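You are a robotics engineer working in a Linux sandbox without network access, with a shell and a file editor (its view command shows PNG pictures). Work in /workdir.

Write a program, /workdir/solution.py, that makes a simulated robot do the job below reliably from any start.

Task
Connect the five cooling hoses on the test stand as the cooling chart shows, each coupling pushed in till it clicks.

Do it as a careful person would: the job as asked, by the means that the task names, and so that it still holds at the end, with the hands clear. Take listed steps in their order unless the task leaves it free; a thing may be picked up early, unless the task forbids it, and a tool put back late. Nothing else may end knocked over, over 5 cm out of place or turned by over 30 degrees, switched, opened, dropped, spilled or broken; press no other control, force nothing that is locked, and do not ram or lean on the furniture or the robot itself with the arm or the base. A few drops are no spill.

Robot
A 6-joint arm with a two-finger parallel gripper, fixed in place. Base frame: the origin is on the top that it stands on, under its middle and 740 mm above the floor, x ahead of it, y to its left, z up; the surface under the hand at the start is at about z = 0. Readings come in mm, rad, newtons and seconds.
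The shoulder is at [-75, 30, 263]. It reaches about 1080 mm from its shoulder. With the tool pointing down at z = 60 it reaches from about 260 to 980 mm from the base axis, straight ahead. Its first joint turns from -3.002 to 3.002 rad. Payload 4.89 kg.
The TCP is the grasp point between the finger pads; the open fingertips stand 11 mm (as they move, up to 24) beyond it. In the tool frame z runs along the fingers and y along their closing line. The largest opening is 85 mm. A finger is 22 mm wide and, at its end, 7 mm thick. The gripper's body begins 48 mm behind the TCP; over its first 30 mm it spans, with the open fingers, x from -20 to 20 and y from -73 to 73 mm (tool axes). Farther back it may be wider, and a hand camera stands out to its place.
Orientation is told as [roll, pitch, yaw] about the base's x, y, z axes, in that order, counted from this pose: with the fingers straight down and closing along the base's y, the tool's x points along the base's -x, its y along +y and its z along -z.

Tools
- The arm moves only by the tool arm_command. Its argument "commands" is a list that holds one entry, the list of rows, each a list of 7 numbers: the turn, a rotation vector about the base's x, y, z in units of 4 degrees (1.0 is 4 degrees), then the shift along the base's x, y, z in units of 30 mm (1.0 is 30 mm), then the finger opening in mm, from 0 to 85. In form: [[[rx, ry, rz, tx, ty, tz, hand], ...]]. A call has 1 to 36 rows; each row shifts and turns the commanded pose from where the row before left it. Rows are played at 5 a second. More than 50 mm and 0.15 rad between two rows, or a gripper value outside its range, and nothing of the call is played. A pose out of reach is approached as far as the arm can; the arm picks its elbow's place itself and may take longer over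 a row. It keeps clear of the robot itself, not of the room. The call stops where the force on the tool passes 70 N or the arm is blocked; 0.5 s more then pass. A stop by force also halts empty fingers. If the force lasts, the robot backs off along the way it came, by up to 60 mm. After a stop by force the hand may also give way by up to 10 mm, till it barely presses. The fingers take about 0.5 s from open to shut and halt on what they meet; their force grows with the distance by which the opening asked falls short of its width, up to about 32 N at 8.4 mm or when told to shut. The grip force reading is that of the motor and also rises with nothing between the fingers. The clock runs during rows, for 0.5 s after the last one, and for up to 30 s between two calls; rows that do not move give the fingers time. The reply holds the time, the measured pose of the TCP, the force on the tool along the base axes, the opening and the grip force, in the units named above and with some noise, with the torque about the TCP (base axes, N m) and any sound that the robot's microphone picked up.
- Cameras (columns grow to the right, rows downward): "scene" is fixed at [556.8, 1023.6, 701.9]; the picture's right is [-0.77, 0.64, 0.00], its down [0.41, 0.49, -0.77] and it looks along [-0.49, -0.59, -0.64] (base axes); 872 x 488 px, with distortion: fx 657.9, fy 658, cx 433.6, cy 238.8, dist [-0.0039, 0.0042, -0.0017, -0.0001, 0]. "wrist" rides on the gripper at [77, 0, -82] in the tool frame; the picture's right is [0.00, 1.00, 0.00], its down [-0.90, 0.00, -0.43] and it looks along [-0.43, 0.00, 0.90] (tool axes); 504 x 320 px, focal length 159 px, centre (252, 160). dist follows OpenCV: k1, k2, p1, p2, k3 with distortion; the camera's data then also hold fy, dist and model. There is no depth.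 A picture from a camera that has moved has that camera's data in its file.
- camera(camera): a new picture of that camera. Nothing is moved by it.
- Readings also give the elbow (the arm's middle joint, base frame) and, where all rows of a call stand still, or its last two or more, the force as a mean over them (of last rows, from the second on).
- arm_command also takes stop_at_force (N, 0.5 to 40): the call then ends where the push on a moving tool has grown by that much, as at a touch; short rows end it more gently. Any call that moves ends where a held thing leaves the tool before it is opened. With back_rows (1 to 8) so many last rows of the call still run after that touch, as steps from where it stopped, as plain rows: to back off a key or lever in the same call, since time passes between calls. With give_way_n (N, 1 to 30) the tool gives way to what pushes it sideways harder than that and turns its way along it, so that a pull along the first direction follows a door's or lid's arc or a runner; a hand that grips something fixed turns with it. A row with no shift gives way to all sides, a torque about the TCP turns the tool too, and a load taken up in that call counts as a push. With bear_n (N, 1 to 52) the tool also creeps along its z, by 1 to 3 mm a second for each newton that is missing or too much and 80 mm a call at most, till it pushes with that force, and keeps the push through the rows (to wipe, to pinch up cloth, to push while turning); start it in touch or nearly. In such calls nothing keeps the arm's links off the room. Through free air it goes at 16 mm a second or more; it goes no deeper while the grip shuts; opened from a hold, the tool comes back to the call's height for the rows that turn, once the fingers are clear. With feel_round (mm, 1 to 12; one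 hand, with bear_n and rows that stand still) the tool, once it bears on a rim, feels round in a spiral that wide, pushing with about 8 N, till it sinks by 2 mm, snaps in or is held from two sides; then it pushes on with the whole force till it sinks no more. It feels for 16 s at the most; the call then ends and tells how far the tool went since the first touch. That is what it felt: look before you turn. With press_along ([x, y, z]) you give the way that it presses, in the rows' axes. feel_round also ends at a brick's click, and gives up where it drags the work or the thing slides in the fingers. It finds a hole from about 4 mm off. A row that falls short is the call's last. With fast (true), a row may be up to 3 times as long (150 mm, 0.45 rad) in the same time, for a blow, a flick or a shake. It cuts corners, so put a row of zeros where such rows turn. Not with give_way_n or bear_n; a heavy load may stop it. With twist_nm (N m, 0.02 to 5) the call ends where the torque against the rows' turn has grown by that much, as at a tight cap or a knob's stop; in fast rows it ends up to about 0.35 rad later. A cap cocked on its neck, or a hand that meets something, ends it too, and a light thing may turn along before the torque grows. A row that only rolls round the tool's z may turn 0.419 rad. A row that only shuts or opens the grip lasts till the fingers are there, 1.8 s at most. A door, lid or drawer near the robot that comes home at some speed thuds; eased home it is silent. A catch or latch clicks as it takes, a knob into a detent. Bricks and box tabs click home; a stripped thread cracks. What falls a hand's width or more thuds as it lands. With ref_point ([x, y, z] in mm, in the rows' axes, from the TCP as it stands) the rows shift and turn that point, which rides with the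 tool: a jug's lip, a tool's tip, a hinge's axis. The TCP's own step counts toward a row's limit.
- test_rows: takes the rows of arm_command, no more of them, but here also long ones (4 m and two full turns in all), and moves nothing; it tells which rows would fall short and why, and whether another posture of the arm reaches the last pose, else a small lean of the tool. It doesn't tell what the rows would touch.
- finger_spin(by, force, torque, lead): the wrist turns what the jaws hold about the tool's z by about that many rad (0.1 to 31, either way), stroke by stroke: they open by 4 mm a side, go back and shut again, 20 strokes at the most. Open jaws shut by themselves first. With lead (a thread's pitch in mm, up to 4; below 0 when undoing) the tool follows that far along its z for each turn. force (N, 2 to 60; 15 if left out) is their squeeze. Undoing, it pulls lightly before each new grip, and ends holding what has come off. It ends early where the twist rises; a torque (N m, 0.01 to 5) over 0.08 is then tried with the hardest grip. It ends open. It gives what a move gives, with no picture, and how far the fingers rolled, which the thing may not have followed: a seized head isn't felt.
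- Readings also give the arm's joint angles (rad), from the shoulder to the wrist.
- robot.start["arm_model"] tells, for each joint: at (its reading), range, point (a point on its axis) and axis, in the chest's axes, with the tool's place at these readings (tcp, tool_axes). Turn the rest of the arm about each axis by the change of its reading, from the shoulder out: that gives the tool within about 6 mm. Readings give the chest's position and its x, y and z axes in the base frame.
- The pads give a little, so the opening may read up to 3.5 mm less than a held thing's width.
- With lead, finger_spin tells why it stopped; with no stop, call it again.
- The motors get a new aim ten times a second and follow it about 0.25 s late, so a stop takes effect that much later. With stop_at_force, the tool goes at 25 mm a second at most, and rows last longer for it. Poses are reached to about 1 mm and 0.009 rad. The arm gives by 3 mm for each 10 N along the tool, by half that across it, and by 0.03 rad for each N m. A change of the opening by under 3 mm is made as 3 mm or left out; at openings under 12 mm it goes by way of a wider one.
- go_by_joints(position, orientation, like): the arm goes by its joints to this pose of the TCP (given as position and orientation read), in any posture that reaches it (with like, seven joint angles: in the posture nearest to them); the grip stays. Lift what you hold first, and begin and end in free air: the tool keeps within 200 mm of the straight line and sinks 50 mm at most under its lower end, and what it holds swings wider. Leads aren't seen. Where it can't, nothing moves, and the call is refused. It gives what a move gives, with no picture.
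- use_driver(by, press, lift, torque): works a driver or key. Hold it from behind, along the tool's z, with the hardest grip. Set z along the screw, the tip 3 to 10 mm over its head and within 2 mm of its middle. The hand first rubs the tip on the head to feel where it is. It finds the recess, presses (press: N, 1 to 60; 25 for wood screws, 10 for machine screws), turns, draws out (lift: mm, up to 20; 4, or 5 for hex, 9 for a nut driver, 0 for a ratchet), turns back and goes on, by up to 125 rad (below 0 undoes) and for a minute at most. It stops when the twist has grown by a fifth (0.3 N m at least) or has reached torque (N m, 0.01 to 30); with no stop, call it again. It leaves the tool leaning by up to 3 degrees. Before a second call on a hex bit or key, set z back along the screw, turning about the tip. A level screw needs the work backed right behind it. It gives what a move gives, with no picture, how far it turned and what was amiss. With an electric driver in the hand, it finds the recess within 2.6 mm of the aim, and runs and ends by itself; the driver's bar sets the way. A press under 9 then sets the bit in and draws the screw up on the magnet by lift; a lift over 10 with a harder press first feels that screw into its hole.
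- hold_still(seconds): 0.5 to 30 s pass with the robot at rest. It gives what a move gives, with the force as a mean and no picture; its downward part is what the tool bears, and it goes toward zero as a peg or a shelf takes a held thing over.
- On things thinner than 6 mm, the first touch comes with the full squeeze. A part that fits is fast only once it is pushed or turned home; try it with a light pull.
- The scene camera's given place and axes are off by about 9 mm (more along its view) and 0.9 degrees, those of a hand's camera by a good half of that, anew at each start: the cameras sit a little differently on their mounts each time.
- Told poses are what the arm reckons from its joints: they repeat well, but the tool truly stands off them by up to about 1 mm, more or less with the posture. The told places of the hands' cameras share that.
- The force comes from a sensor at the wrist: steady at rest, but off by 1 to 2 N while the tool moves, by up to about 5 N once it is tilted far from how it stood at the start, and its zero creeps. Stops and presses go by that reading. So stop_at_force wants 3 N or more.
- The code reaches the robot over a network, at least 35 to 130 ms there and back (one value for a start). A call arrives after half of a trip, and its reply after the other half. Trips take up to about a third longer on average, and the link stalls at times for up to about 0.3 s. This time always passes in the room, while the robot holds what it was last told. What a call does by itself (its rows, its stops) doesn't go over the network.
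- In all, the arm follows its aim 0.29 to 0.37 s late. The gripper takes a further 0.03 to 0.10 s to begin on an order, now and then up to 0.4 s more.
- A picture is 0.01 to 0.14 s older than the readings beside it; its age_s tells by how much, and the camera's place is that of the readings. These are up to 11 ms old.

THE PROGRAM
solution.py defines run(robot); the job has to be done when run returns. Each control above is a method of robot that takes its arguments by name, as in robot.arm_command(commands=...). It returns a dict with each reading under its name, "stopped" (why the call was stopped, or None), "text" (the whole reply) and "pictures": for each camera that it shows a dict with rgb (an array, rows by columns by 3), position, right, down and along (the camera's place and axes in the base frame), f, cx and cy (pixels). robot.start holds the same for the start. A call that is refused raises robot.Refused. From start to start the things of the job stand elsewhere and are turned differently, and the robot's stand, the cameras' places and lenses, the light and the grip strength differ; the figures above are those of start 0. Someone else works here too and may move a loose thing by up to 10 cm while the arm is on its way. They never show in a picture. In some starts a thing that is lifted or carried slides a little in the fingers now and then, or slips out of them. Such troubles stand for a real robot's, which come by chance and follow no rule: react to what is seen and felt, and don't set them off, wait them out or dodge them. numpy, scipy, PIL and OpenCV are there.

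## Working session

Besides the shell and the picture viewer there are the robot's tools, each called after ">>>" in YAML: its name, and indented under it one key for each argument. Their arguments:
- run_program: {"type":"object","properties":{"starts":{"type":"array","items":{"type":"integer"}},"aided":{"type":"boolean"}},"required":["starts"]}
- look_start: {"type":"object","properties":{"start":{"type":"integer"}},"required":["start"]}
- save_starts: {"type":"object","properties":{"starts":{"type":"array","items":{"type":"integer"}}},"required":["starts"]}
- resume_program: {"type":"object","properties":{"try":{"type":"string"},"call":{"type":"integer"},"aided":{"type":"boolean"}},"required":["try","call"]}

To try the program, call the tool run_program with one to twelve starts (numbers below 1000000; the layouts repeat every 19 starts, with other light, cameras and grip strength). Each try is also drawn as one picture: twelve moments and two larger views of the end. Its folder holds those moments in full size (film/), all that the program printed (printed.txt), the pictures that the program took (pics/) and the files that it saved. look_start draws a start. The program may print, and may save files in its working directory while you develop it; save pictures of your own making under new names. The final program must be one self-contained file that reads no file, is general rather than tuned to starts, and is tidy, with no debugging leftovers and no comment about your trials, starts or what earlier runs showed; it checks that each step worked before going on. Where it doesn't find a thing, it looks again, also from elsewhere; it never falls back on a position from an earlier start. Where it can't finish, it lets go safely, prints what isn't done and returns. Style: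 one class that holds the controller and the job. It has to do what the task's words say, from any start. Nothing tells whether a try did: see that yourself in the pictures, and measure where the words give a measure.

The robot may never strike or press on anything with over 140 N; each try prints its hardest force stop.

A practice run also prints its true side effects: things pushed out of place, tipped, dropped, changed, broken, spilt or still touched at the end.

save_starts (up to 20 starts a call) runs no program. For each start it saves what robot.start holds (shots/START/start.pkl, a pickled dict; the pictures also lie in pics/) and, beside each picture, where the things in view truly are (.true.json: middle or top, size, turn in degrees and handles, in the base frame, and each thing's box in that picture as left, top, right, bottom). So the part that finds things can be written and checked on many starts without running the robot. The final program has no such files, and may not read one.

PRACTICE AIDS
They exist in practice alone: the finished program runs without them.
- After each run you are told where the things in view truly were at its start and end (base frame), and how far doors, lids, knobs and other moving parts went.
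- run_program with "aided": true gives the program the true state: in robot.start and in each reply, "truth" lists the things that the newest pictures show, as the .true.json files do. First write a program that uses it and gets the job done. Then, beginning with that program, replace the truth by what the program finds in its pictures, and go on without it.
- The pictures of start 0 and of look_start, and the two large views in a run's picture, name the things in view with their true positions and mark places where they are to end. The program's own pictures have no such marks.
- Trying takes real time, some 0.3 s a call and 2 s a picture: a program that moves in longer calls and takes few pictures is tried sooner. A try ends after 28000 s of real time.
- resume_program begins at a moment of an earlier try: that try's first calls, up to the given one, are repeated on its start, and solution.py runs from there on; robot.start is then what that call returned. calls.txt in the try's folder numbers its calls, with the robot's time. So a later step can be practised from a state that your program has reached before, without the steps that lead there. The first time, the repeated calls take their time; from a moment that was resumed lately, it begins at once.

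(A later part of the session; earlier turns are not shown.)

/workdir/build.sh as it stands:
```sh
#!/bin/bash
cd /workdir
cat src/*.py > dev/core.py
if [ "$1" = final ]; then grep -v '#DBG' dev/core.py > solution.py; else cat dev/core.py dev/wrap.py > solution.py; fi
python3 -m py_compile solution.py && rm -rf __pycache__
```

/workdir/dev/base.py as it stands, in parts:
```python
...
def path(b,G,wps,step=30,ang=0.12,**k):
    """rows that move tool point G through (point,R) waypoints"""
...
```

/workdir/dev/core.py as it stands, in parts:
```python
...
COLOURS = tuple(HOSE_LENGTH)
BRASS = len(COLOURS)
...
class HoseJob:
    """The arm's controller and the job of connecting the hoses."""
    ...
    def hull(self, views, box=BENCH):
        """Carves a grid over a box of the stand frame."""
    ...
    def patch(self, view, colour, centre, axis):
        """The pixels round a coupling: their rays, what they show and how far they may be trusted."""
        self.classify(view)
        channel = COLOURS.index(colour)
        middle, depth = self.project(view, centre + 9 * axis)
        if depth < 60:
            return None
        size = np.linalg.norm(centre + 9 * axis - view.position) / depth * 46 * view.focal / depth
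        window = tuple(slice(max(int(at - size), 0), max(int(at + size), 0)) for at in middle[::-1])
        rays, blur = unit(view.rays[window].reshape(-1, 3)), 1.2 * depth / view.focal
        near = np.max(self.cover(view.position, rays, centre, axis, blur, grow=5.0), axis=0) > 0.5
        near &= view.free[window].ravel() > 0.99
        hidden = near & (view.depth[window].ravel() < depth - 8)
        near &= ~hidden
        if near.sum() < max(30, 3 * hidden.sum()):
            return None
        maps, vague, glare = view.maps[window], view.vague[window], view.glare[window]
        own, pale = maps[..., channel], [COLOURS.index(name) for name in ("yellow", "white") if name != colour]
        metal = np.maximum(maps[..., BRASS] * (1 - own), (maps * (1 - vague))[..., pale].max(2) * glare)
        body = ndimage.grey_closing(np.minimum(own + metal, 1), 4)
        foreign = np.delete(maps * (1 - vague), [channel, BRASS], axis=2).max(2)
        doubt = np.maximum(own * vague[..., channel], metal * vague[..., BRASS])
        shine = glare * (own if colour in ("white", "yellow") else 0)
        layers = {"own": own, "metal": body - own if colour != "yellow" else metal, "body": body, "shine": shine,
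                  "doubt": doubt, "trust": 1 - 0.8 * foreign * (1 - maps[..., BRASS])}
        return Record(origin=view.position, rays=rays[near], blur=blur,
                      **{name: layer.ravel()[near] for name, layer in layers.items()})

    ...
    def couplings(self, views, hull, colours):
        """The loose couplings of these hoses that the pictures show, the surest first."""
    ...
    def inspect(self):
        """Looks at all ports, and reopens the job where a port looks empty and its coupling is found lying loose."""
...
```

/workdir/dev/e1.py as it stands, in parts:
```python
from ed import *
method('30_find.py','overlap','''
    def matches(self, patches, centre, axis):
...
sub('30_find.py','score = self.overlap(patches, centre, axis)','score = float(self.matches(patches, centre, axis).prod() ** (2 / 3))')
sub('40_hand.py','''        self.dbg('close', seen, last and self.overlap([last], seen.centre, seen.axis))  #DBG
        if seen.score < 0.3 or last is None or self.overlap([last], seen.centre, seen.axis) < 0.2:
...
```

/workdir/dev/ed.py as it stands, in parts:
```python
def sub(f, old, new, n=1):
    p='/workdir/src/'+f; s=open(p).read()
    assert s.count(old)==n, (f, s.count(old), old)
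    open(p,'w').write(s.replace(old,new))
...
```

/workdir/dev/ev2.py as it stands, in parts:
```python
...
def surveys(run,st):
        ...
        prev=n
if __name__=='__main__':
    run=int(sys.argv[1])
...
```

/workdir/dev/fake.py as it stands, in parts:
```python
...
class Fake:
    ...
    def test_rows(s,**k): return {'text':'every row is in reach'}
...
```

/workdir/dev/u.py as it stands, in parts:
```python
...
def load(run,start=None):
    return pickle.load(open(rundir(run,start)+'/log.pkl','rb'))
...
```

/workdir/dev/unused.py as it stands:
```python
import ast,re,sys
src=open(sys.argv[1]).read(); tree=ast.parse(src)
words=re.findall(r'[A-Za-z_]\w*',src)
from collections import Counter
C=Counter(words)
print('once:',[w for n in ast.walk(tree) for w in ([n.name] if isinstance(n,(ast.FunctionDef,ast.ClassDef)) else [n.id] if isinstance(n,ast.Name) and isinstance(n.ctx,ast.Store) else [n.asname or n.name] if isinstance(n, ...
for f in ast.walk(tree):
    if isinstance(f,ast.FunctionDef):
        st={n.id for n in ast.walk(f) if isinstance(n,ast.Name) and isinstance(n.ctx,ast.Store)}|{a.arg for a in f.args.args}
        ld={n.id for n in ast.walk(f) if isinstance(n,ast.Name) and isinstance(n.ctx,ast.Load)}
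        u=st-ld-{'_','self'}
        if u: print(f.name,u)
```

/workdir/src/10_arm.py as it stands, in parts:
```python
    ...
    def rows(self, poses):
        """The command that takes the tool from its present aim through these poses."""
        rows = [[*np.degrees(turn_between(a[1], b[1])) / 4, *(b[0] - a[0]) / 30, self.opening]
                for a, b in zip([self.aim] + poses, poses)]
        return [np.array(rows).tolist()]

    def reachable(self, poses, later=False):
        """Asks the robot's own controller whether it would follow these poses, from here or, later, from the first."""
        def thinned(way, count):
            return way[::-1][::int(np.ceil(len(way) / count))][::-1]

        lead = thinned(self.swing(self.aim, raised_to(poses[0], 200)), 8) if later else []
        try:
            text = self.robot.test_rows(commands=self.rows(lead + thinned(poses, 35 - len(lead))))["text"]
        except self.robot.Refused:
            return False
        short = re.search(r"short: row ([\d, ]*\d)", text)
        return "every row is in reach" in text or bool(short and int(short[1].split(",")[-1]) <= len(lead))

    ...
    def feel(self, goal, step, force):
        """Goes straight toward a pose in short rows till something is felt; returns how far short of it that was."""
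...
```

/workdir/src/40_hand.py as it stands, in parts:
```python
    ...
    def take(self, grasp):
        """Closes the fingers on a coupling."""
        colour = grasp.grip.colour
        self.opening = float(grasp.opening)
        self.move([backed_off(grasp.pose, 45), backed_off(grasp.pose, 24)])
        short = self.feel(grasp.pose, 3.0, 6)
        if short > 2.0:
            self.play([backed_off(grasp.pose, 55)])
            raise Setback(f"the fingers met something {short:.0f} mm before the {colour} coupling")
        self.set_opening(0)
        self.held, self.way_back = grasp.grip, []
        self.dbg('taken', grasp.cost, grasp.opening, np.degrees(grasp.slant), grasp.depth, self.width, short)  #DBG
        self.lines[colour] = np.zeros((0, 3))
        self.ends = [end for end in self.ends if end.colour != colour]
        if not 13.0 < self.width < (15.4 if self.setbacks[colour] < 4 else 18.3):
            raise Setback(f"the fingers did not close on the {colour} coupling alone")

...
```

```bash
cd /workdir && export PYTHONPATH=dev:$PYTHONPATH && cat > dev/ev3.py <<'E'
"""recall of the coupling finder: current patch() against a variant"""
from ev2 import *
import inspect,textwrap
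oldp=HoseJob.patch
src=textwrap.dedent(inspect.getsource(oldp))
a='metal = np.maximum(maps[..., BRASS] * (1 - own), (maps * (1 - vague))[..., pale].max(2) * glare)'
assert a in src
b='''shiny = np.maximum((maps * (1 - vague))[..., pale].max(2), (1 - vague[..., 3]) * (1 - own))
    metal = np.maximum(maps[..., BRASS] * (1 - own), shiny * glare)'''
ns={}; exec(src.replace(a,b),vars(core),ns); newp=ns['patch']
if __name__=='__main__':
    for arg in sys.argv[1:]:
        run,st=map(int,arg.split(':'))
        tot=np.zeros((2,3)); sc=[[],[]]; er=[[],[]]
        for j,n,V,cols,box,loose in surveys(run,st):
            h=j.hull(V,box); res=[]
            for k,g in enumerate((oldp,newp)):
                HoseJob.patch=g; E=j.couplings(V,h,cols)
                hit=[max([e.score for e in E if e.colour==c and np.linalg.norm(e.centre+13.5*e.axis-p)<8],default=0) for c,p in loose]
                er[k]+=[d for e in E for c,p in loose if e.colour==c and (d:=np.linalg.norm(e.centre+13.5*e.axis-p))<8]
                sc[k]+=hit; hit=[x>0 for x in hit]
                false=[e for e in E if not any(e.colour==c and np.linalg.norm(e.centre+13.5*e.axis-p)<8 for c,p in loose)]
                tot[k]+=(sum(hit),len(hit),len(false)); res.append((sum(hit),len(hit),[(e.colour,round(e.score,2)) for e in false]))
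            if res[0]!=res[1]: print('  ',run,st,n,res,flush=True)
        print(run,st,tot.astype(int).tolist(),'p10',np.percentile(sc,10,axis=1).round(2),'mean',np.mean(sc,axis=1).round(3),'err',[round(np.mean(e),2) for e in er],flush=True)
E
(timeout 560 python3 dev/ev3.py 20:225 20:228 20:247 20:215 > /tmp/e1.txt 2>&1 & timeout 560 python3 dev/ev3.py 20:227 20:127 17:73 17:72 17:71 > /tmp/e2.txt 2>&1; wait); cat /tmp/e1.txt /tmp/e2.txt
```

```text
   20 225 168 [(7, 8, []), (8, 8, [])]
   20 225 270 [(5, 6, []), (6, 6, [])]
   20 225 373 [(3, 4, []), (4, 4, [])]
   20 225 471 [(1, 2, []), (2, 2, [])]
20 225 [[41, 45, 0], [45, 45, 0]] p10 [0.38 0.46] mean [0.48 0.54] err [np.float64(1.64), np.float64(1.67)]
20 228 [[85, 89, 4], [85, 89, 4]] p10 [0.42 0.42] mean [0.51 0.52] err [np.float64(1.31), np.float64(1.3)]
   20 247 56 [(9, 10, [('red', 0.45)]), (9, 10, [('red', 0.46)])]
20 247 [[60, 61, 1], [60, 61, 1]] p10 [0.45 0.45] mean [0.55 0.56] err [np.float64(1.23), np.float64(1.24)]
20 215 [[54, 54, 0], [54, 54, 0]] p10 [0.53 0.54] mean [0.62 0.62] err [np.float64(2.15), np.float64(2.16)]
20 227 [[43, 43, 0], [43, 43, 0]] p10 [0.56 0.57] mean [0.64 0.64] err [np.float64(0.77), np.float64(0.77)]
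20 127 [[41, 43, 0], [41, 43, 0]] p10 [0.4 0.4] mean [0.5 0.5] err [np.float64(1.12), np.float64(1.13)]
17 73 [[43, 43, 0], [43, 43, 0]] p10 [0.52 0.55] mean [0.6  0.61] err [np.float64(0.97), np.float64(1.02)]
17 72 [[39, 39, 0], [39, 39, 0]] p10 [0.53 0.53] mean [0.6 0.6] err [np.float64(1.05), np.float64(1.05)]
17 71 [[35, 35, 0], [35, 35, 0]] p10 [0.48 0.49] mean [0.57 0.58] err [np.float64(0.89), np.float64(0.89)]
```

```bash
cd /workdir && export PYTHONPATH=dev:$PYTHONPATH && cat > /tmp/a.py <<'E'
from u import *
import gc
S=[]
for d in sorted(glob.glob('runs/0[12][0679]_start*')):
    if not os.path.exists(d+'/log.pkl') or d[5:8]=='010': continue
    L=pickle.load(open(d+'/log.pkl','rb'))
    for k,o in enumerate(L):
        if o.get('_args',{}).get('stop_at_force')==6 and not o['stopped']:
            want=np.array(o['_args']['commands'][0])[:,3:6].sum(0)*30
            got=np.array(o['position'])-L[k-1]['position']
            S.append((round(float((want-got)@want/np.linalg.norm(want)),1),d[5:],k))
    del L; gc.collect()
S.sort(); print(len(S),S[:3],S[len(S)//2],S[-12:])
E
python3 /tmp/a.py
```

```text
384 [(-1.2, '017_start120', 338), (-1.1, '016_start66', 166), (-1.1, '017_start65', 256)] (0.0, '017_start101', 476) [(0.7, '020_start228', 400), (0.7, '020_start234', 381), (0.8, '017_start75', 687), (0.9, '019_start246', 242), (0.9, '020_start222', 313), (0.9, '020_start228', 442), (1.0, '017_start114', 556), (1.0, '017_start95', 143), (1.0, '020_start222', 124), (1.0, '020_start234', 156), (1.1, '017_start71', 204), (5.9, '020_start225', 593)]
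```

```bash
cd /workdir && export PYTHONPATH=dev:$PYTHONPATH && cat > /tmp/e.py <<'E'
from ed import *
sub('40_hand.py','''        short = self.feel(grasp.pose, 3.0, 6)
''','''        short = max(self.feel(grasp.pose, 3.0, 6), (grasp.pose[0] - self.position) @ grasp.pose[1][:, 2] - 1)
''')
sub('40_hand.py','f"the fingers met something {short:.0f} mm before the {colour} coupling"','f"the fingers stopped {short:.0f} mm short of the {colour} coupling"')
sub('10_arm.py','''            text = self.robot.test_rows(commands=self.rows(lead + thinned(poses, 35 - len(lead))))["text"]''','''            text = self.robot.test_rows(commands=self.rows(lead + poses[:1] + thinned(poses, 34 - len(lead))))["text"]''')
sub('30_find.py','''        metal = np.maximum(maps[..., BRASS] * (1 - own), (maps * (1 - vague))[..., pale].max(2) * glare)
''','''        on_bench = 1 - vague[..., COLOURS.index("white")]
        washed_out = glare * np.maximum((maps * (1 - vague))[..., pale].max(2), on_bench * (1 - own))
        metal = np.maximum(maps[..., BRASS] * (1 - own), washed_out)
''')
E
python3 /tmp/e.py && ./build.sh && grep -n '.\{121,\}' src/*.py | grep -v '#DBG'; for s in 228 127 234; do echo == $s; grep -B3 -A3 'SETBACK' runs/020_start$s/dbg.txt | grep -v 'clock\|rim' | cut -c1-260; done
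```

```text
== 228
[99|132] ends w0.58@418,-173,7 g0.55@441,72,7 w0.55@154,-130,7 g0.54@106,106,7 b0.54@30,76,7 r0.53@404,-82,7 y0.52@-23,-87,7 y0.52@264,-78,7 b0.42@356,155,7 r0.40@65,-100,7 -3.53 ('green', ([106., 106.,   7.]), 'grasp') 
[108|163] close green 0.69 [0.88 0.78 0.86] tilt 83 ('err', ([-0.3, -0.5,  0.2]), 89)
[114|172] SETBACK the fingers met something 2 mm before the green coupling 
[143|198] ends w0.57@154,-130,7 w0.55@418,-173,7 g0.55@440,72,7 r0.54@404,-82,7 y0.53@-24,-87,7 b0.53@30,76,7 g0.53@106,106,7 y0.53@265,-78,7 b0.45@356,155,7 r0.43@67,-99,7 3.57 ('green', ([106., 106.,   7.]), 'push') 
[149|242] pushed green 0.0 [-0.12  1.03  0.82] 
--
[276|422] ends y0.62@-21,-89,7 r0.57@403,-83,7 w0.55@154,-130,7 w0.54@418,-173,7 y0.54@264,-79,7 b0.48@31,76,7 r0.42@66,-101,8 b0.40@357,155,7 -3.94 ('blue', ([31., 76.,  7.]), 'grasp') 
[279|470] close blue 0.0 [0.83 0.58 0.79] tilt 90 ('err', ([-0.9,  0.9, -0.2]), 90)
[280|470] SETBACK the blue coupling is not where it was seen 
[311|494] ends r0.63@404,-83,7 y0.60@-22,-89,7 w0.55@418,-173,7 w0.55@154,-130,7 y0.53@264,-79,7 b0.45@31,76,7 b0.44@357,155,7 r0.44@66,-102,8 -3.2 ('blue', ([357., 156.,   7.]), 'push') 
[317|528] pushed blue 0.0 [0.23 0.68 0.6 ] 
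== 127
[174|238] close blue 0.59 [0.85 0.77 0.83] tilt 83 ('err', ([ 1.3, -0.5, -0.7]), 90)
[179|246] taken 2.37 26 86.0 3.2 14.5 0.0 
[180] !! stopped in row 6: the held thing left the tool; the commanded pose is now the measured one
[181|248] SETBACK the blue coupling slipped out of the fingers 
[209|276] ends y0.58@334,-171,7 r0.56@421,-73,7 w0.56@387,-137,7 r0.53@85,-87,7 w0.53@120,-133,7 y0.44@48,-185,7 b0.42@398,81,7 0.1 ('blue', ([398.,  81.,   7.]), 'grasp') 
[218|306] close blue 0.56 [0.84 0.72 0.82] tilt 84 ('err', ([ 1. ,  0.2, -0.4]), 90)
--
[459|629] in 7.82 9.0/4 9.7/11 11.1/11 13.2/11 16.6/9 18.1/9 20.4/8 22.6/6 [0.7 0.  6.5]  13.9 
[467|641] in 6.88 9.1/0 11.1/1 13.3/0 15.4/1 [-0.4  0.8  0.7]  13.9 
[471|645] SETBACK the red coupling did not click into METER OUT 
[486|662] ends r0.41@364,-129,35 2.62 ('red', ([ 364., -129.,   35.]), 'grasp') 
[495|673] close red 0.49 [0.88 0.53 0.8 ] tilt 6 ('err', ([ 0.9, -0.7,  1.3]), 5)
== 234
[291|448] close yellow 0.55 [0.69 0.42 0.86] tilt 88 ('err', ([-0.8,  0.2, -0.1]), 90)
[296|456] taken 0.91 32 86.0 4.5 14.4 0.0 
[297] !! stopped in row 5: the held thing left the tool; the commanded pose is now the measured one
[298|457] SETBACK the yellow coupling slipped out of the fingers 
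[326|484] ends r0.65@326,-69,7 y0.60@416,-142,7 w0.59@80,-131,7 r0.58@-6,-78,7 w0.54@350,-139,10 4.91 ('white', ([  81., -131.,    7.]), 'grasp') 
[335|511] close white 0.65 [0.86 0.76 0.85] tilt 88 ('err', ([ 0. , -0.1, -0.2]), 90)
```

```bash
cd /workdir && cp solution.py dev/sol_021.py
```

```text
(no output)
```

>>> run_program:
  starts: [212,213,214,216,217,218,244,263,245,253,266,225]
  aided: true

```text
start 212: the program ran to its end; ended at 724 s after 527 calls; force stops 0; side effects: none; picture: runs/021_start212/film.png
truly, at the start (base frame, mm): blue hose middle [359.0, -125.0, 4.0]; blue coupling middle [177.0, -128.0, 7.0], turned -173.0 degrees; blue coupling middle [542.0, -122.0, 7.0], turned -174.0 degrees; yellow hose middle [513.0, -386.0, 4.0]; yellow coupling middle [355.0, -384.0, 7.0], turned -148.0 degrees; yellow coupling middle [670.0, -388.0, 7.0], turned -148.0 degrees; green hose middle [453.0, -82.0, 4.0]; green coupling middle [270.0, -82.0, 7.0], turned -172.0 degrees; green coupling middle [635.0, -82.0, 7.0], turned -169.0 degrees; white hose middle [393.0, -344.0, 4.0]; white coupling middle [246.0, -355.0, 7.0], turned -86.0 degrees; white coupling middle [540.0, -333.0, 7.0], turned -83.0 degrees; red hose middle [495.0, -298.0, 4.0]; red coupling middle [313.0, -302.0, 7.0], turned -172.0 degrees; red coupling middle [678.0, -295.0, 7.0], turned -175.0 degrees; cooling chart middle [497.0, 70.0, 133.0], turned -2.0 degrees
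truly, at the end (base frame, mm): blue hose middle [316.0, -195.0, 148.0]; blue coupling middle [243.0, -200.0, 55.0], turned 117.0 degrees; blue coupling middle [389.0, -201.0, 55.0], turned -91.0 degrees; yellow hose middle [246.0, -200.0, 138.0]; yellow coupling middle [201.0, -201.0, 55.0], turned 171.0 degrees; yellow coupling middle [295.0, -201.0, 55.0], turned -82.0 degrees; green hose middle [411.0, -191.0, 148.0]; green coupling middle [337.0, -201.0, 55.0], turned 55.0 degrees; green coupling middle [483.0, -201.0, 55.0], turned -77.0 degrees; white hose middle [559.0, -200.0, 135.0]; white coupling middle [525.0, -201.0, 55.0], turned 82.0 degrees; white coupling middle [577.0, -201.0, 55.0], turned -142.0 degrees; red hose middle [529.0, -195.0, 142.0]; red coupling middle [431.0, -201.0, 55.0], turned 81.0 degrees; red coupling middle [619.0, -201.0, 55.0], turned -69.0 degrees; cooling chart middle [497.0, 70.0, 133.0], turned -2.0 degrees
All five hoses are connected.

start 213: the program ran to its end; ended at 768 s after 556 calls; force stops 0; side effects: none; picture: runs/021_start213/film.png
truly, at the start (base frame, mm): blue hose middle [407.0, -135.0, 4.0]; blue coupling middle [224.0, -138.0, 7.0], turned -173.0 degrees; blue coupling middle [589.0, -133.0, 7.0], turned -174.0 degrees; yellow hose middle [308.0, -357.0, 4.0]; yellow coupling middle [152.0, -342.0, 7.0], turned -153.0 degrees; yellow coupling middle [465.0, -372.0, 7.0], turned -153.0 degrees; green hose middle [481.0, -46.0, 4.0]; green coupling middle [304.0, 1.0, 7.0], turned 172.0 degrees; green coupling middle [657.0, -94.0, 7.0], turned 176.0 degrees; white hose middle [420.0, -335.0, 4.0]; white coupling middle [272.0, -336.0, 7.0], turned -89.0 degrees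; white coupling middle [567.0, -334.0, 7.0], turned -87.0 degrees; red hose middle [336.0, -280.0, 4.0]; red coupling middle [154.0, -269.0, 7.0], turned -176.0 degrees; red coupling middle [518.0, -291.0, 7.0], turned -180.0 degrees
truly, at the end (base frame, mm): blue hose middle [314.0, -197.0, 148.0]; blue coupling middle [243.0, -201.0, 55.0], turned 5.0 degrees; blue coupling middle [389.0, -201.0, 55.0], turned -21.0 degrees; yellow hose middle [248.0, -201.0, 138.0]; yellow coupling middle [201.0, -201.0, 55.0], turned 152.0 degrees; yellow coupling middle [295.0, -201.0, 55.0], turned -81.0 degrees; green hose middle [409.0, -192.0, 147.0]; green coupling middle [337.0, -201.0, 55.0], turned 112.0 degrees; green coupling middle [483.0, -201.0, 55.0], turned -82.0 degrees; white hose middle [547.0, -198.0, 135.0]; white coupling middle [525.0, -201.0, 55.0], turned 135.0 degrees; white coupling middle [577.0, -201.0, 55.0], turned -78.0 degrees; red hose middle [526.0, -194.0, 142.0]; red coupling middle [431.0, -201.0, 55.0], turned 63.0 degrees; red coupling middle [619.0, -201.0, 55.0], turned -71.0 degrees
All five hoses are connected.

start 214: the program ran to its end; ended at 675 s after 508 calls; force stops 0; side effects: none; picture: runs/021_start214/film.png
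truly, at the start (base frame, mm): blue hose middle [439.0, -116.0, 4.0]; blue coupling middle [257.0, -115.0, 7.0], turned -174.0 degrees; blue coupling middle [622.0, -116.0, 7.0], turned -175.0 degrees; yellow hose middle [433.0, -364.0, 4.0]; yellow coupling middle [275.0, -364.0, 7.0], turned -148.0 degrees; yellow coupling middle [590.0, -364.0, 7.0], turned -147.0 degrees; green hose middle [396.0, -74.0, 4.0]; green coupling middle [213.0, -72.0, 7.0], turned -173.0 degrees; green coupling middle [578.0, -77.0, 7.0], turned -170.0 degrees; white hose middle [410.0, -331.0, 4.0]; white coupling middle [263.0, -331.0, 7.0], turned -46.0 degrees; white coupling middle [558.0, -331.0, 7.0], turned -52.0 degrees; red hose middle [368.0, -278.0, 4.0]; red coupling middle [186.0, -283.0, 7.0], turned -171.0 degrees; red coupling middle [551.0, -274.0, 7.0], turned -175.0 degrees; cooling chart middle [494.0, 107.0, 133.0], turned 19.0 degrees
truly, at the end (base frame, mm): blue hose middle [317.0, -197.0, 148.0]; blue coupling middle [243.0, -201.0, 55.0], turned 89.0 degrees; blue coupling middle [389.0, -201.0, 55.0], turned -85.0 degrees; yellow hose middle [253.0, -199.0, 138.0]; yellow coupling middle [201.0, -201.0, 55.0], turned 75.0 degrees; yellow coupling middle [295.0, -201.0, 55.0], turned -111.0 degrees; green hose middle [411.0, -192.0, 148.0]; green coupling middle [337.0, -201.0, 55.0], turned 71.0 degrees; green coupling middle [483.0, -201.0, 55.0], turned -82.0 degrees; white hose middle [547.0, -195.0, 134.0]; white coupling middle [525.0, -201.0, 55.0], turned 139.0 degrees; white coupling middle [577.0, -201.0, 55.0], turned -82.0 degrees; red hose middle [528.0, -196.0, 143.0]; red coupling middle [431.0, -201.0, 55.0], turned 77.0 degrees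; red coupling middle [619.0, -201.0, 55.0], turned -62.0 degrees
All five hoses are connected.

start 216: the program ran to its end; ended at 667 s after 488 calls; force stops 0; side effects: none; picture: runs/021_start216/film.png
truly, at the start (base frame, mm): blue hose middle [406.0, -129.0, 4.0]; blue coupling middle [223.0, -132.0, 7.0], turned -173.0 degrees; blue coupling middle [588.0, -125.0, 7.0], turned -174.0 degrees; yellow hose middle [468.0, -286.0, 18.0]; yellow coupling middle [329.0, -225.0, 57.0], turned 150.0 degrees; yellow coupling middle [613.0, -342.0, 7.0], turned 164.0 degrees; green hose middle [505.0, -109.0, 4.0]; green coupling middle [323.0, -103.0, 7.0], turned -174.0 degrees; green coupling middle [688.0, -114.0, 7.0], turned -170.0 degrees; white hose middle [289.0, -306.0, 4.0]; white coupling middle [146.0, -271.0, 7.0], turned -157.0 degrees; white coupling middle [433.0, -339.0, 7.0], turned -160.0 degrees; red hose middle [391.0, -296.0, 8.0]; red coupling middle [225.0, -366.0, 8.0], turned 119.0 degrees; red coupling middle [570.0, -275.0, 7.0], turned -91.0 degrees; cooling chart middle [536.0, 109.0, 133.0], turned 4.0 degrees
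truly, at the end (base frame, mm): blue hose middle [317.0, -195.0, 148.0]; blue coupling middle [243.0, -201.0, 56.0], turned 96.0 degrees; blue coupling middle [389.0, -201.0, 55.0], turned -85.0 degrees; yellow hose middle [248.0, -199.0, 138.0]; yellow coupling middle [201.0, -201.0, 55.0], turned 143.0 degrees; yellow coupling middle [295.0, -201.0, 55.0], turned -84.0 degrees; green hose middle [410.0, -191.0, 147.0]; green coupling middle [337.0, -201.0, 55.0], turned 71.0 degrees; green coupling middle [483.0, -201.0, 55.0], turned -81.0 degrees; white hose middle [547.0, -199.0, 135.0]; white coupling middle [525.0, -201.0, 55.0], turned 127.0 degrees; white coupling middle [577.0, -201.0, 55.0], turned -80.0 degrees; red hose middle [528.0, -196.0, 141.0]; red coupling middle [431.0, -201.0, 55.0], turned 141.0 degrees; red coupling middle [619.0, -201.0, 55.0], turned -137.0 degrees
All five hoses are connected.

start 217: the program ran to its end; ended at 660 s after 501 calls; force stops 0; side effects: none; picture: runs/021_start217/film.png
truly, at the start (base frame, mm): blue hose middle [461.0, -73.0, 6.0]; blue coupling middle [290.0, -9.0, 7.0], turned 83.0 degrees; blue coupling middle [637.0, -118.0, 7.0], turned -143.0 degrees; yellow hose middle [383.0, -382.0, 4.0]; yellow coupling middle [226.0, -382.0, 7.0], turned -176.0 degrees; yellow coupling middle [541.0, -381.0, 7.0], turned -179.0 degrees; green hose middle [375.0, -90.0, 4.0]; green coupling middle [196.0, -122.0, 7.0], turned -157.0 degrees; green coupling middle [556.0, -90.0, 7.0], turned 119.0 degrees; white hose middle [413.0, -362.0, 6.0]; white coupling middle [269.0, -397.0, 8.0], turned 28.0 degrees; white coupling middle [558.0, -338.0, 7.0], turned -163.0 degrees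; red hose middle [338.0, -317.0, 4.0]; red coupling middle [161.0, -364.0, 7.0], turned -153.0 degrees; red coupling middle [516.0, -283.0, 7.0], turned -153.0 degrees; cooling chart middle [433.0, 77.0, 133.0], turned -8.0 degrees
truly, at the end (base frame, mm): blue hose middle [316.0, -193.0, 148.0]; blue coupling middle [243.0, -201.0, 55.0], turned 68.0 degrees; blue coupling middle [389.0, -201.0, 55.0], turned -79.0 degrees; yellow hose middle [248.0, -199.0, 138.0]; yellow coupling middle [201.0, -201.0, 55.0], turned 147.0 degrees; yellow coupling middle [295.0, -201.0, 55.0], turned -82.0 degrees; green hose middle [410.0, -196.0, 148.0]; green coupling middle [337.0, -201.0, 55.0], turned 71.0 degrees; green coupling middle [483.0, -201.0, 55.0], turned -75.0 degrees; white hose middle [548.0, -199.0, 135.0]; white coupling middle [525.0, -201.0, 55.0], turned 144.0 degrees; white coupling middle [577.0, -201.0, 55.0], turned -86.0 degrees; red hose middle [529.0, -196.0, 143.0]; red coupling middle [431.0, -201.0, 55.0], turned 81.0 degrees; red coupling middle [619.0, -201.0, 55.0], turned -68.0 degrees; cooling chart middle [433.0, 77.0, 133.0], turned -8.0 degrees
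All five hoses are connected.

start 218: the program ran to its end; ended at 656 s after 492 calls; force stops 0; side effects: none; picture: runs/021_start218/film.png
truly, at the start (base frame, mm): blue hose middle [386.0, -124.0, 4.0]; blue coupling middle [203.0, -130.0, 7.0], turned -172.0 degrees; blue coupling middle [568.0, -119.0, 7.0], turned -173.0 degrees; yellow hose middle [350.0, -370.0, 4.0]; yellow coupling middle [193.0, -368.0, 7.0], turned -171.0 degrees; yellow coupling middle [507.0, -378.0, 7.0], turned 175.0 degrees; green hose middle [449.0, -95.0, 4.0]; green coupling middle [267.0, -96.0, 7.0], turned -172.0 degrees; green coupling middle [632.0, -94.0, 7.0], turned -168.0 degrees; white hose middle [432.0, -356.0, 4.0]; white coupling middle [284.0, -346.0, 7.0], turned 174.0 degrees; white coupling middle [578.0, -368.0, 7.0], turned 176.0 degrees; red hose middle [409.0, -290.0, 4.0]; red coupling middle [227.0, -294.0, 7.0], turned -171.0 degrees; red coupling middle [592.0, -285.0, 7.0], turned -175.0 degrees; cooling chart middle [534.0, 80.0, 133.0], turned -11.0 degrees
truly, at the end (base frame, mm): blue hose middle [316.0, -198.0, 148.0]; blue coupling middle [243.0, -201.0, 55.0], turned 112.0 degrees; blue coupling middle [389.0, -201.0, 55.0], turned -88.0 degrees; yellow hose middle [254.0, -200.0, 138.0]; yellow coupling middle [201.0, -201.0, 55.0], turned 81.0 degrees; yellow coupling middle [295.0, -201.0, 55.0], turned -127.0 degrees; green hose middle [410.0, -192.0, 147.0]; green coupling middle [337.0, -201.0, 55.0], turned 70.0 degrees; green coupling middle [483.0, -201.0, 55.0], turned -81.0 degrees; white hose middle [547.0, -198.0, 135.0]; white coupling middle [525.0, -201.0, 55.0], turned 138.0 degrees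; white coupling middle [577.0, -201.0, 55.0], turned -81.0 degrees; red hose middle [529.0, -195.0, 142.0]; red coupling middle [431.0, -201.0, 55.0], turned 77.0 degrees; red coupling middle [619.0, -201.0, 55.0], turned -68.0 degrees; cooling chart middle [534.0, 80.0, 133.0], turned -11.0 degrees
All five hoses are connected.

start 244: the program ran to its end; ended at 794 s after 564 calls; force stops 0; side effects: none; picture: runs/021_start244/film.png
truly, at the start (base frame, mm): blue hose middle [511.0, -52.0, 5.0]; blue coupling middle [330.0, -64.0, 7.0], turned 99.0 degrees; blue coupling middle [693.0, -66.0, 7.0], turned -96.0 degrees; yellow hose middle [337.0, -312.0, 4.0]; yellow coupling middle [186.0, -355.0, 7.0], turned 148.0 degrees; yellow coupling middle [487.0, -270.0, 7.0], turned -83.0 degrees; green hose middle [463.0, -115.0, 4.0]; green coupling middle [281.0, -102.0, 7.0], turned -171.0 degrees; green coupling middle [645.0, -130.0, 7.0], turned -180.0 degrees; white hose middle [510.0, -308.0, 4.0]; white coupling middle [376.0, -369.0, 7.0], turned -132.0 degrees; white coupling middle [651.0, -269.0, 7.0], turned 165.0 degrees; red hose middle [408.0, -300.0, 8.0]; red coupling middle [228.0, -277.0, 7.0], turned -20.0 degrees; red coupling middle [585.0, -344.0, 8.0], turned -18.0 degrees
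truly, at the end (base frame, mm): blue hose middle [320.0, -197.0, 147.0]; blue coupling middle [243.0, -201.0, 55.0], turned 135.0 degrees; blue coupling middle [389.0, -201.0, 55.0], turned -114.0 degrees; yellow hose middle [254.0, -198.0, 138.0]; yellow coupling middle [201.0, -201.0, 55.0], turned 80.0 degrees; yellow coupling middle [295.0, -201.0, 55.0], turned -137.0 degrees; green hose middle [418.0, -190.0, 146.0]; green coupling middle [337.0, -201.0, 55.0], turned 88.0 degrees; green coupling middle [483.0, -201.0, 55.0], turned 171.0 degrees; white hose middle [559.0, -202.0, 134.0]; white coupling middle [525.0, -201.0, 55.0], turned 82.0 degrees; white coupling middle [577.0, -201.0, 55.0], turned -140.0 degrees; red hose middle [526.0, -198.0, 142.0]; red coupling middle [431.0, -201.0, 55.0], turned 97.0 degrees; red coupling middle [619.0, -201.0, 55.0], turned -81.0 degrees; cooling chart middle [482.0, 55.0, 133.0], turned -4.0 degrees
All five hoses are connected.

start 263: the program ran to its end; ended at 789 s after 575 calls; force stops 0; side effects: none; picture: runs/021_start263/film.png
truly, at the start (base frame, mm): blue hose middle [511.0, -52.0, 5.0]; blue coupling middle [330.0, -64.0, 7.0], turned 99.0 degrees; blue coupling middle [693.0, -66.0, 7.0], turned -96.0 degrees; yellow hose middle [337.0, -312.0, 4.0]; yellow coupling middle [186.0, -355.0, 7.0], turned 148.0 degrees; yellow coupling middle [487.0, -270.0, 7.0], turned -83.0 degrees; green hose middle [463.0, -114.0, 4.0]; green coupling middle [281.0, -102.0, 7.0], turned -171.0 degrees; green coupling middle [645.0, -129.0, 7.0], turned -180.0 degrees; white hose middle [510.0, -308.0, 4.0]; white coupling middle [376.0, -369.0, 7.0], turned -132.0 degrees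; white coupling middle [651.0, -269.0, 7.0], turned 165.0 degrees; red hose middle [409.0, -300.0, 8.0]; red coupling middle [228.0, -277.0, 7.0], turned -20.0 degrees; red coupling middle [585.0, -344.0, 8.0], turned -18.0 degrees; cooling chart middle [482.0, 56.0, 133.0], turned -3.0 degrees
truly, at the end (base frame, mm): blue hose middle [320.0, -197.0, 147.0]; blue coupling middle [243.0, -201.0, 55.0], turned 136.0 degrees; blue coupling middle [389.0, -201.0, 55.0], turned -117.0 degrees; yellow hose middle [254.0, -197.0, 138.0]; yellow coupling middle [201.0, -201.0, 55.0], turned 81.0 degrees; yellow coupling middle [295.0, -201.0, 55.0], turned -134.0 degrees; green hose middle [416.0, -192.0, 147.0]; green coupling middle [337.0, -201.0, 55.0], turned 86.0 degrees; green coupling middle [483.0, -201.0, 55.0], turned -95.0 degrees; white hose middle [559.0, -201.0, 135.0]; white coupling middle [525.0, -201.0, 55.0], turned 81.0 degrees; white coupling middle [577.0, -201.0, 55.0], turned -139.0 degrees; red hose middle [526.0, -197.0, 142.0]; red coupling middle [431.0, -201.0, 55.0], turned 109.0 degrees; red coupling middle [619.0, -201.0, 55.0], turned -81.0 degrees; cooling chart middle [482.0, 56.0, 133.0], turned -3.0 degrees
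All five hoses are connected.

start 245: the program ran to its end; ended at 948 s after 653 calls; force stops 0; side effects: none; picture: runs/021_start245/film.png
truly, at the start (base frame, mm): blue hose middle [395.0, -119.0, 4.0]; blue coupling middle [213.0, -122.0, 7.0], turned -173.0 degrees; blue coupling middle [578.0, -116.0, 7.0], turned -174.0 degrees; yellow hose middle [377.0, -376.0, 4.0]; yellow coupling middle [219.0, -370.0, 7.0], turned -150.0 degrees; yellow coupling middle [534.0, -382.0, 7.0], turned -149.0 degrees; green hose middle [393.0, -52.0, 4.0]; green coupling middle [211.0, -37.0, 7.0], turned -177.0 degrees; green coupling middle [575.0, -67.0, 7.0], turned -173.0 degrees; white hose middle [494.0, -359.0, 4.0]; white coupling middle [347.0, -347.0, 7.0], turned -94.0 degrees; white coupling middle [641.0, -372.0, 7.0], turned -92.0 degrees; red hose middle [437.0, -300.0, 4.0]; red coupling middle [256.0, -276.0, 7.0], turned 180.0 degrees; red coupling middle [618.0, -325.0, 7.0], turned 176.0 degrees; cooling chart middle [410.0, 114.0, 133.0], turned 2.0 degrees
truly, at the end (base frame, mm): blue hose middle [313.0, -200.0, 146.0]; blue coupling middle [243.0, -201.0, 55.0], turned -179.0 degrees; blue coupling middle [389.0, -201.0, 55.0], turned -139.0 degrees; yellow hose middle [254.0, -200.0, 138.0]; yellow coupling middle [201.0, -201.0, 55.0], turned 82.0 degrees; yellow coupling middle [295.0, -201.0, 55.0], turned -136.0 degrees; green hose middle [411.0, -192.0, 148.0]; green coupling middle [337.0, -201.0, 55.0], turned 69.0 degrees; green coupling middle [483.0, -201.0, 55.0], turned -79.0 degrees; white hose middle [545.0, -199.0, 134.0]; white coupling middle [525.0, -201.0, 55.0], turned 134.0 degrees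; white coupling middle [577.0, -201.0, 55.0], turned -76.0 degrees; red hose middle [527.0, -195.0, 142.0]; red coupling middle [431.0, -201.0, 55.0], turned 91.0 degrees; red coupling middle [619.0, -201.0, 55.0], turned -90.0 degrees; cooling chart middle [419.0, 116.0, 133.0], turned 1.0 degrees
Setback: the blue coupling did not click into WATER FLOW
All five hoses are connected.

start 253: the program ran to its end; ended at 835 s after 631 calls; force stops 0; side effects: none; picture: runs/021_start253/film.png
truly, at the start (base frame, mm): blue hose middle [238.0, 345.0, 4.0]; blue coupling middle [330.0, 502.0, 7.0], turned 61.0 degrees; blue coupling middle [146.0, 187.0, 7.0], turned 62.0 degrees; yellow hose middle [14.0, 435.0, 9.0]; yellow coupling middle [149.0, 516.0, 17.0], turned -58.0 degrees; yellow coupling middle [-126.0, 363.0, 7.0], turned 118.0 degrees; green hose middle [109.0, 296.0, 4.0]; green coupling middle [239.0, 424.0, 7.0], turned 55.0 degrees; green coupling middle [-32.0, 181.0, 7.0], turned 39.0 degrees; white hose middle [35.0, 509.0, 4.0]; white coupling middle [142.0, 610.0, 7.0], turned 50.0 degrees; white coupling middle [-73.0, 408.0, 7.0], turned 50.0 degrees; red hose middle [109.0, 513.0, 4.0]; red coupling middle [242.0, 633.0, 7.0], turned 13.0 degrees; red coupling middle [-7.0, 373.0, 7.0], turned 32.0 degrees; cooling chart middle [446.0, 285.0, 133.0], turned -132.0 degrees
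truly, at the end (base frame, mm): blue hose middle [206.0, 472.0, 146.0]; blue coupling middle [252.0, 536.0, 55.0], turned -38.0 degrees; blue coupling middle [148.0, 433.0, 55.0], turned 136.0 degrees; yellow hose middle [253.0, 530.0, 138.0]; yellow coupling middle [282.0, 565.0, 55.0], turned 49.0 degrees; yellow coupling middle [215.0, 499.0, 55.0], turned 85.0 degrees; green hose middle [134.0, 408.0, 147.0]; green coupling middle [185.0, 470.0, 55.0], turned -45.0 degrees; green coupling middle [82.0, 366.0, 55.0], turned 75.0 degrees; white hose middle [41.0, 318.0, 135.0]; white coupling middle [52.0, 337.0, 55.0], turned -3.0 degrees; white coupling middle [16.0, 300.0, 55.0], turned 143.0 degrees; red hose middle [51.0, 336.0, 142.0]; red coupling middle [119.0, 403.0, 55.0], turned 2.0 degrees; red coupling middle [-14.0, 270.0, 55.0], turned 59.0 degrees
Setback: the green coupling did not click into INVERTER IN
All five hoses are connected.

start 266: the program ran to its end; ended at 935 s after 622 calls; force stops 0; side effects: none; picture: runs/021_start266/film.png
truly, at the start (base frame, mm): blue hose middle [222.0, 350.0, 4.0]; blue coupling middle [323.0, 500.0, 7.0], turned 33.0 degrees; blue coupling middle [132.0, 191.0, 7.0], turned 55.0 degrees; yellow hose middle [137.0, 539.0, 4.0]; yellow coupling middle [245.0, 654.0, 7.0], turned 65.0 degrees; yellow coupling middle [29.0, 424.0, 7.0], turned 63.0 degrees; green hose middle [145.0, 294.0, 6.0]; green coupling middle [313.0, 360.0, 7.0], turned 106.0 degrees; green coupling middle [3.0, 184.0, 7.0], turned -43.0 degrees; white hose middle [-28.0, 470.0, 4.0]; white coupling middle [91.0, 556.0, 7.0], turned 119.0 degrees; white coupling middle [-148.0, 383.0, 7.0], turned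 122.0 degrees; red hose middle [48.0, 465.0, 4.0]; red coupling middle [169.0, 602.0, 7.0], turned 56.0 degrees; red coupling middle [-72.0, 328.0, 7.0], turned 51.0 degrees
truly, at the end (base frame, mm): blue hose middle [200.0, 477.0, 148.0]; blue coupling middle [252.0, 536.0, 55.0], turned -56.0 degrees; blue coupling middle [148.0, 433.0, 55.0], turned 149.0 degrees; yellow hose middle [248.0, 526.0, 138.0]; yellow coupling middle [281.0, 566.0, 55.0], turned -56.0 degrees; yellow coupling middle [215.0, 499.0, 55.0], turned 114.0 degrees; green hose middle [137.0, 410.0, 148.0]; green coupling middle [185.0, 470.0, 55.0], turned -117.0 degrees; green coupling middle [82.0, 366.0, 55.0], turned -160.0 degrees; white hose middle [42.0, 318.0, 134.0]; white coupling middle [52.0, 337.0, 55.0], turned -1.0 degrees; white coupling middle [15.0, 299.0, 55.0], turned 144.0 degrees; red hose middle [55.0, 331.0, 143.0]; red coupling middle [119.0, 403.0, 55.0], turned -57.0 degrees; red coupling middle [-14.0, 270.0, 55.0], turned 151.0 degrees
All five hoses are connected.

start 225: the program ran to its end; ended at 810 s after 605 calls; force stops 0; side effects: none; picture: runs/021_start225/film.png
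truly, at the start (base frame, mm): blue hose middle [511.0, -52.0, 5.0]; blue coupling middle [330.0, -64.0, 7.0], turned 99.0 degrees; blue coupling middle [693.0, -66.0, 7.0], turned -96.0 degrees; yellow hose middle [337.0, -312.0, 4.0]; yellow coupling middle [186.0, -355.0, 7.0], turned 148.0 degrees; yellow coupling middle [487.0, -270.0, 7.0], turned -83.0 degrees; green hose middle [463.0, -115.0, 4.0]; green coupling middle [281.0, -102.0, 7.0], turned -171.0 degrees; green coupling middle [645.0, -130.0, 7.0], turned -180.0 degrees; white hose middle [510.0, -308.0, 4.0]; white coupling middle [376.0, -369.0, 7.0], turned -132.0 degrees; white coupling middle [651.0, -269.0, 7.0], turned 165.0 degrees; red hose middle [408.0, -300.0, 8.0]; red coupling middle [228.0, -277.0, 7.0], turned -20.0 degrees; red coupling middle [585.0, -344.0, 8.0], turned -18.0 degrees; cooling chart middle [482.0, 55.0, 133.0], turned -4.0 degrees
truly, at the end (base frame, mm): blue hose middle [320.0, -201.0, 147.0]; blue coupling middle [243.0, -201.0, 55.0], turned 138.0 degrees; blue coupling middle [389.0, -201.0, 55.0], turned -142.0 degrees; yellow hose middle [255.0, -195.0, 138.0]; yellow coupling middle [201.0, -201.0, 55.0], turned 81.0 degrees; yellow coupling middle [295.0, -201.0, 55.0], turned -134.0 degrees; green hose middle [417.0, -192.0, 147.0]; green coupling middle [337.0, -201.0, 55.0], turned 86.0 degrees; green coupling middle [483.0, -201.0, 55.0], turned -131.0 degrees; white hose middle [559.0, -201.0, 135.0]; white coupling middle [525.0, -201.0, 55.0], turned 84.0 degrees; white coupling middle [577.0, -201.0, 55.0], turned -142.0 degrees; red hose middle [526.0, -197.0, 142.0]; red coupling middle [431.0, -201.0, 55.0], turned 89.0 degrees; red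 coupling middle [619.0, -201.0, 55.0], turned -82.0 degrees; cooling chart middle [482.0, 55.0, 133.0], turned -4.0 degrees
All five hoses are connected.
```

```bash
cd /workdir; for s in 245 253; do echo == $s; grep -v clock runs/021_start$s/dbg.txt | grep -B16 'SETBACK' | grep -v ' rim ' | tail -6 | cut -c1-250; done; grep -h '!!' runs/021_start*/dbg.txt | cut -c1-160; grep -h ' close ' runs/021_start*/dbg.txt | python3 -c "
import sys,re,numpy as np
E=np.array([[float(x) for x in re.search(r\"err', \(\[([^\]]*)\]\",l)[1].split(',')] for l in sys.stdin if 'err' in l]); print(len(E),E.mean(0).round(2),E.std(0).round(2),np.abs(E).max(0))"
```

```text
== 245
[179|247] close blue 0.68 [0.88 0.77 0.86] tilt 90 ('err', ([-0.2,  0.2, -0.2]), 90)
[184|255] taken 1.12 32 86.0 3.2 14.3 0.0 
[190|276] hover 14.3 ('err', ([ 0.9, -4.7,  2.5]), 48)
[211|301] in 7.94 8.3/6 9.8/9 11.0/12 12.7/12 14.9/13 15.3/18 17.3/19 18.2/20 19.2/27 19.2/27 19.3/30 19.3/30 19.3/30 19.3/34 19.4/34 19.4/34 19.4/34 19.4/34 19.4/34 [ 1.1  0.  33.9]  13.9 
[219|313] in 7.96 10.3/0 12.3/0 14.5/0 16.5/0 [-0.4 -0.3  0.5]  13.6 
[224|318] SETBACK the blue coupling did not click into WATER FLOW 
== 253
[215|292] ends g0.70@290,-86,30 0.93 ('green', ([291., -87.,  30.]), 'grasp') 
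[224|302] close green 0.7 [0.86 0.89 0.79] tilt 33 ('err', ([-1.4,  0.9,  1.7]), 35)
[229|308] taken 0.96 32 80.0 8.0 14.4 0.0 
[233|316] hover 14.0 ('err', ([-1.3,  2.2, -0.5]), 18)
[295|390] SETBACK the green coupling did not click into INVERTER IN 
[227] !! stopped in row 7: the held thing left the tool; the commanded pose is now the measured one
122 [-0.38  0.31  0.4 ] [1.   0.76 0.72] [3.1 2.2 1.8]
```

```bash
cd /workdir && ./build.sh final && python3 dev/unused.py solution.py; grep -n '.\{121,\}' solution.py; grep -n -i 'dbg\|open(\|pickle\|truth' solution.py; wc -l solution.py; python3 -c "import ast;ast.parse(open('solution.py').read())"
```

```text
once: ['__init__']
1809 solution.py
```

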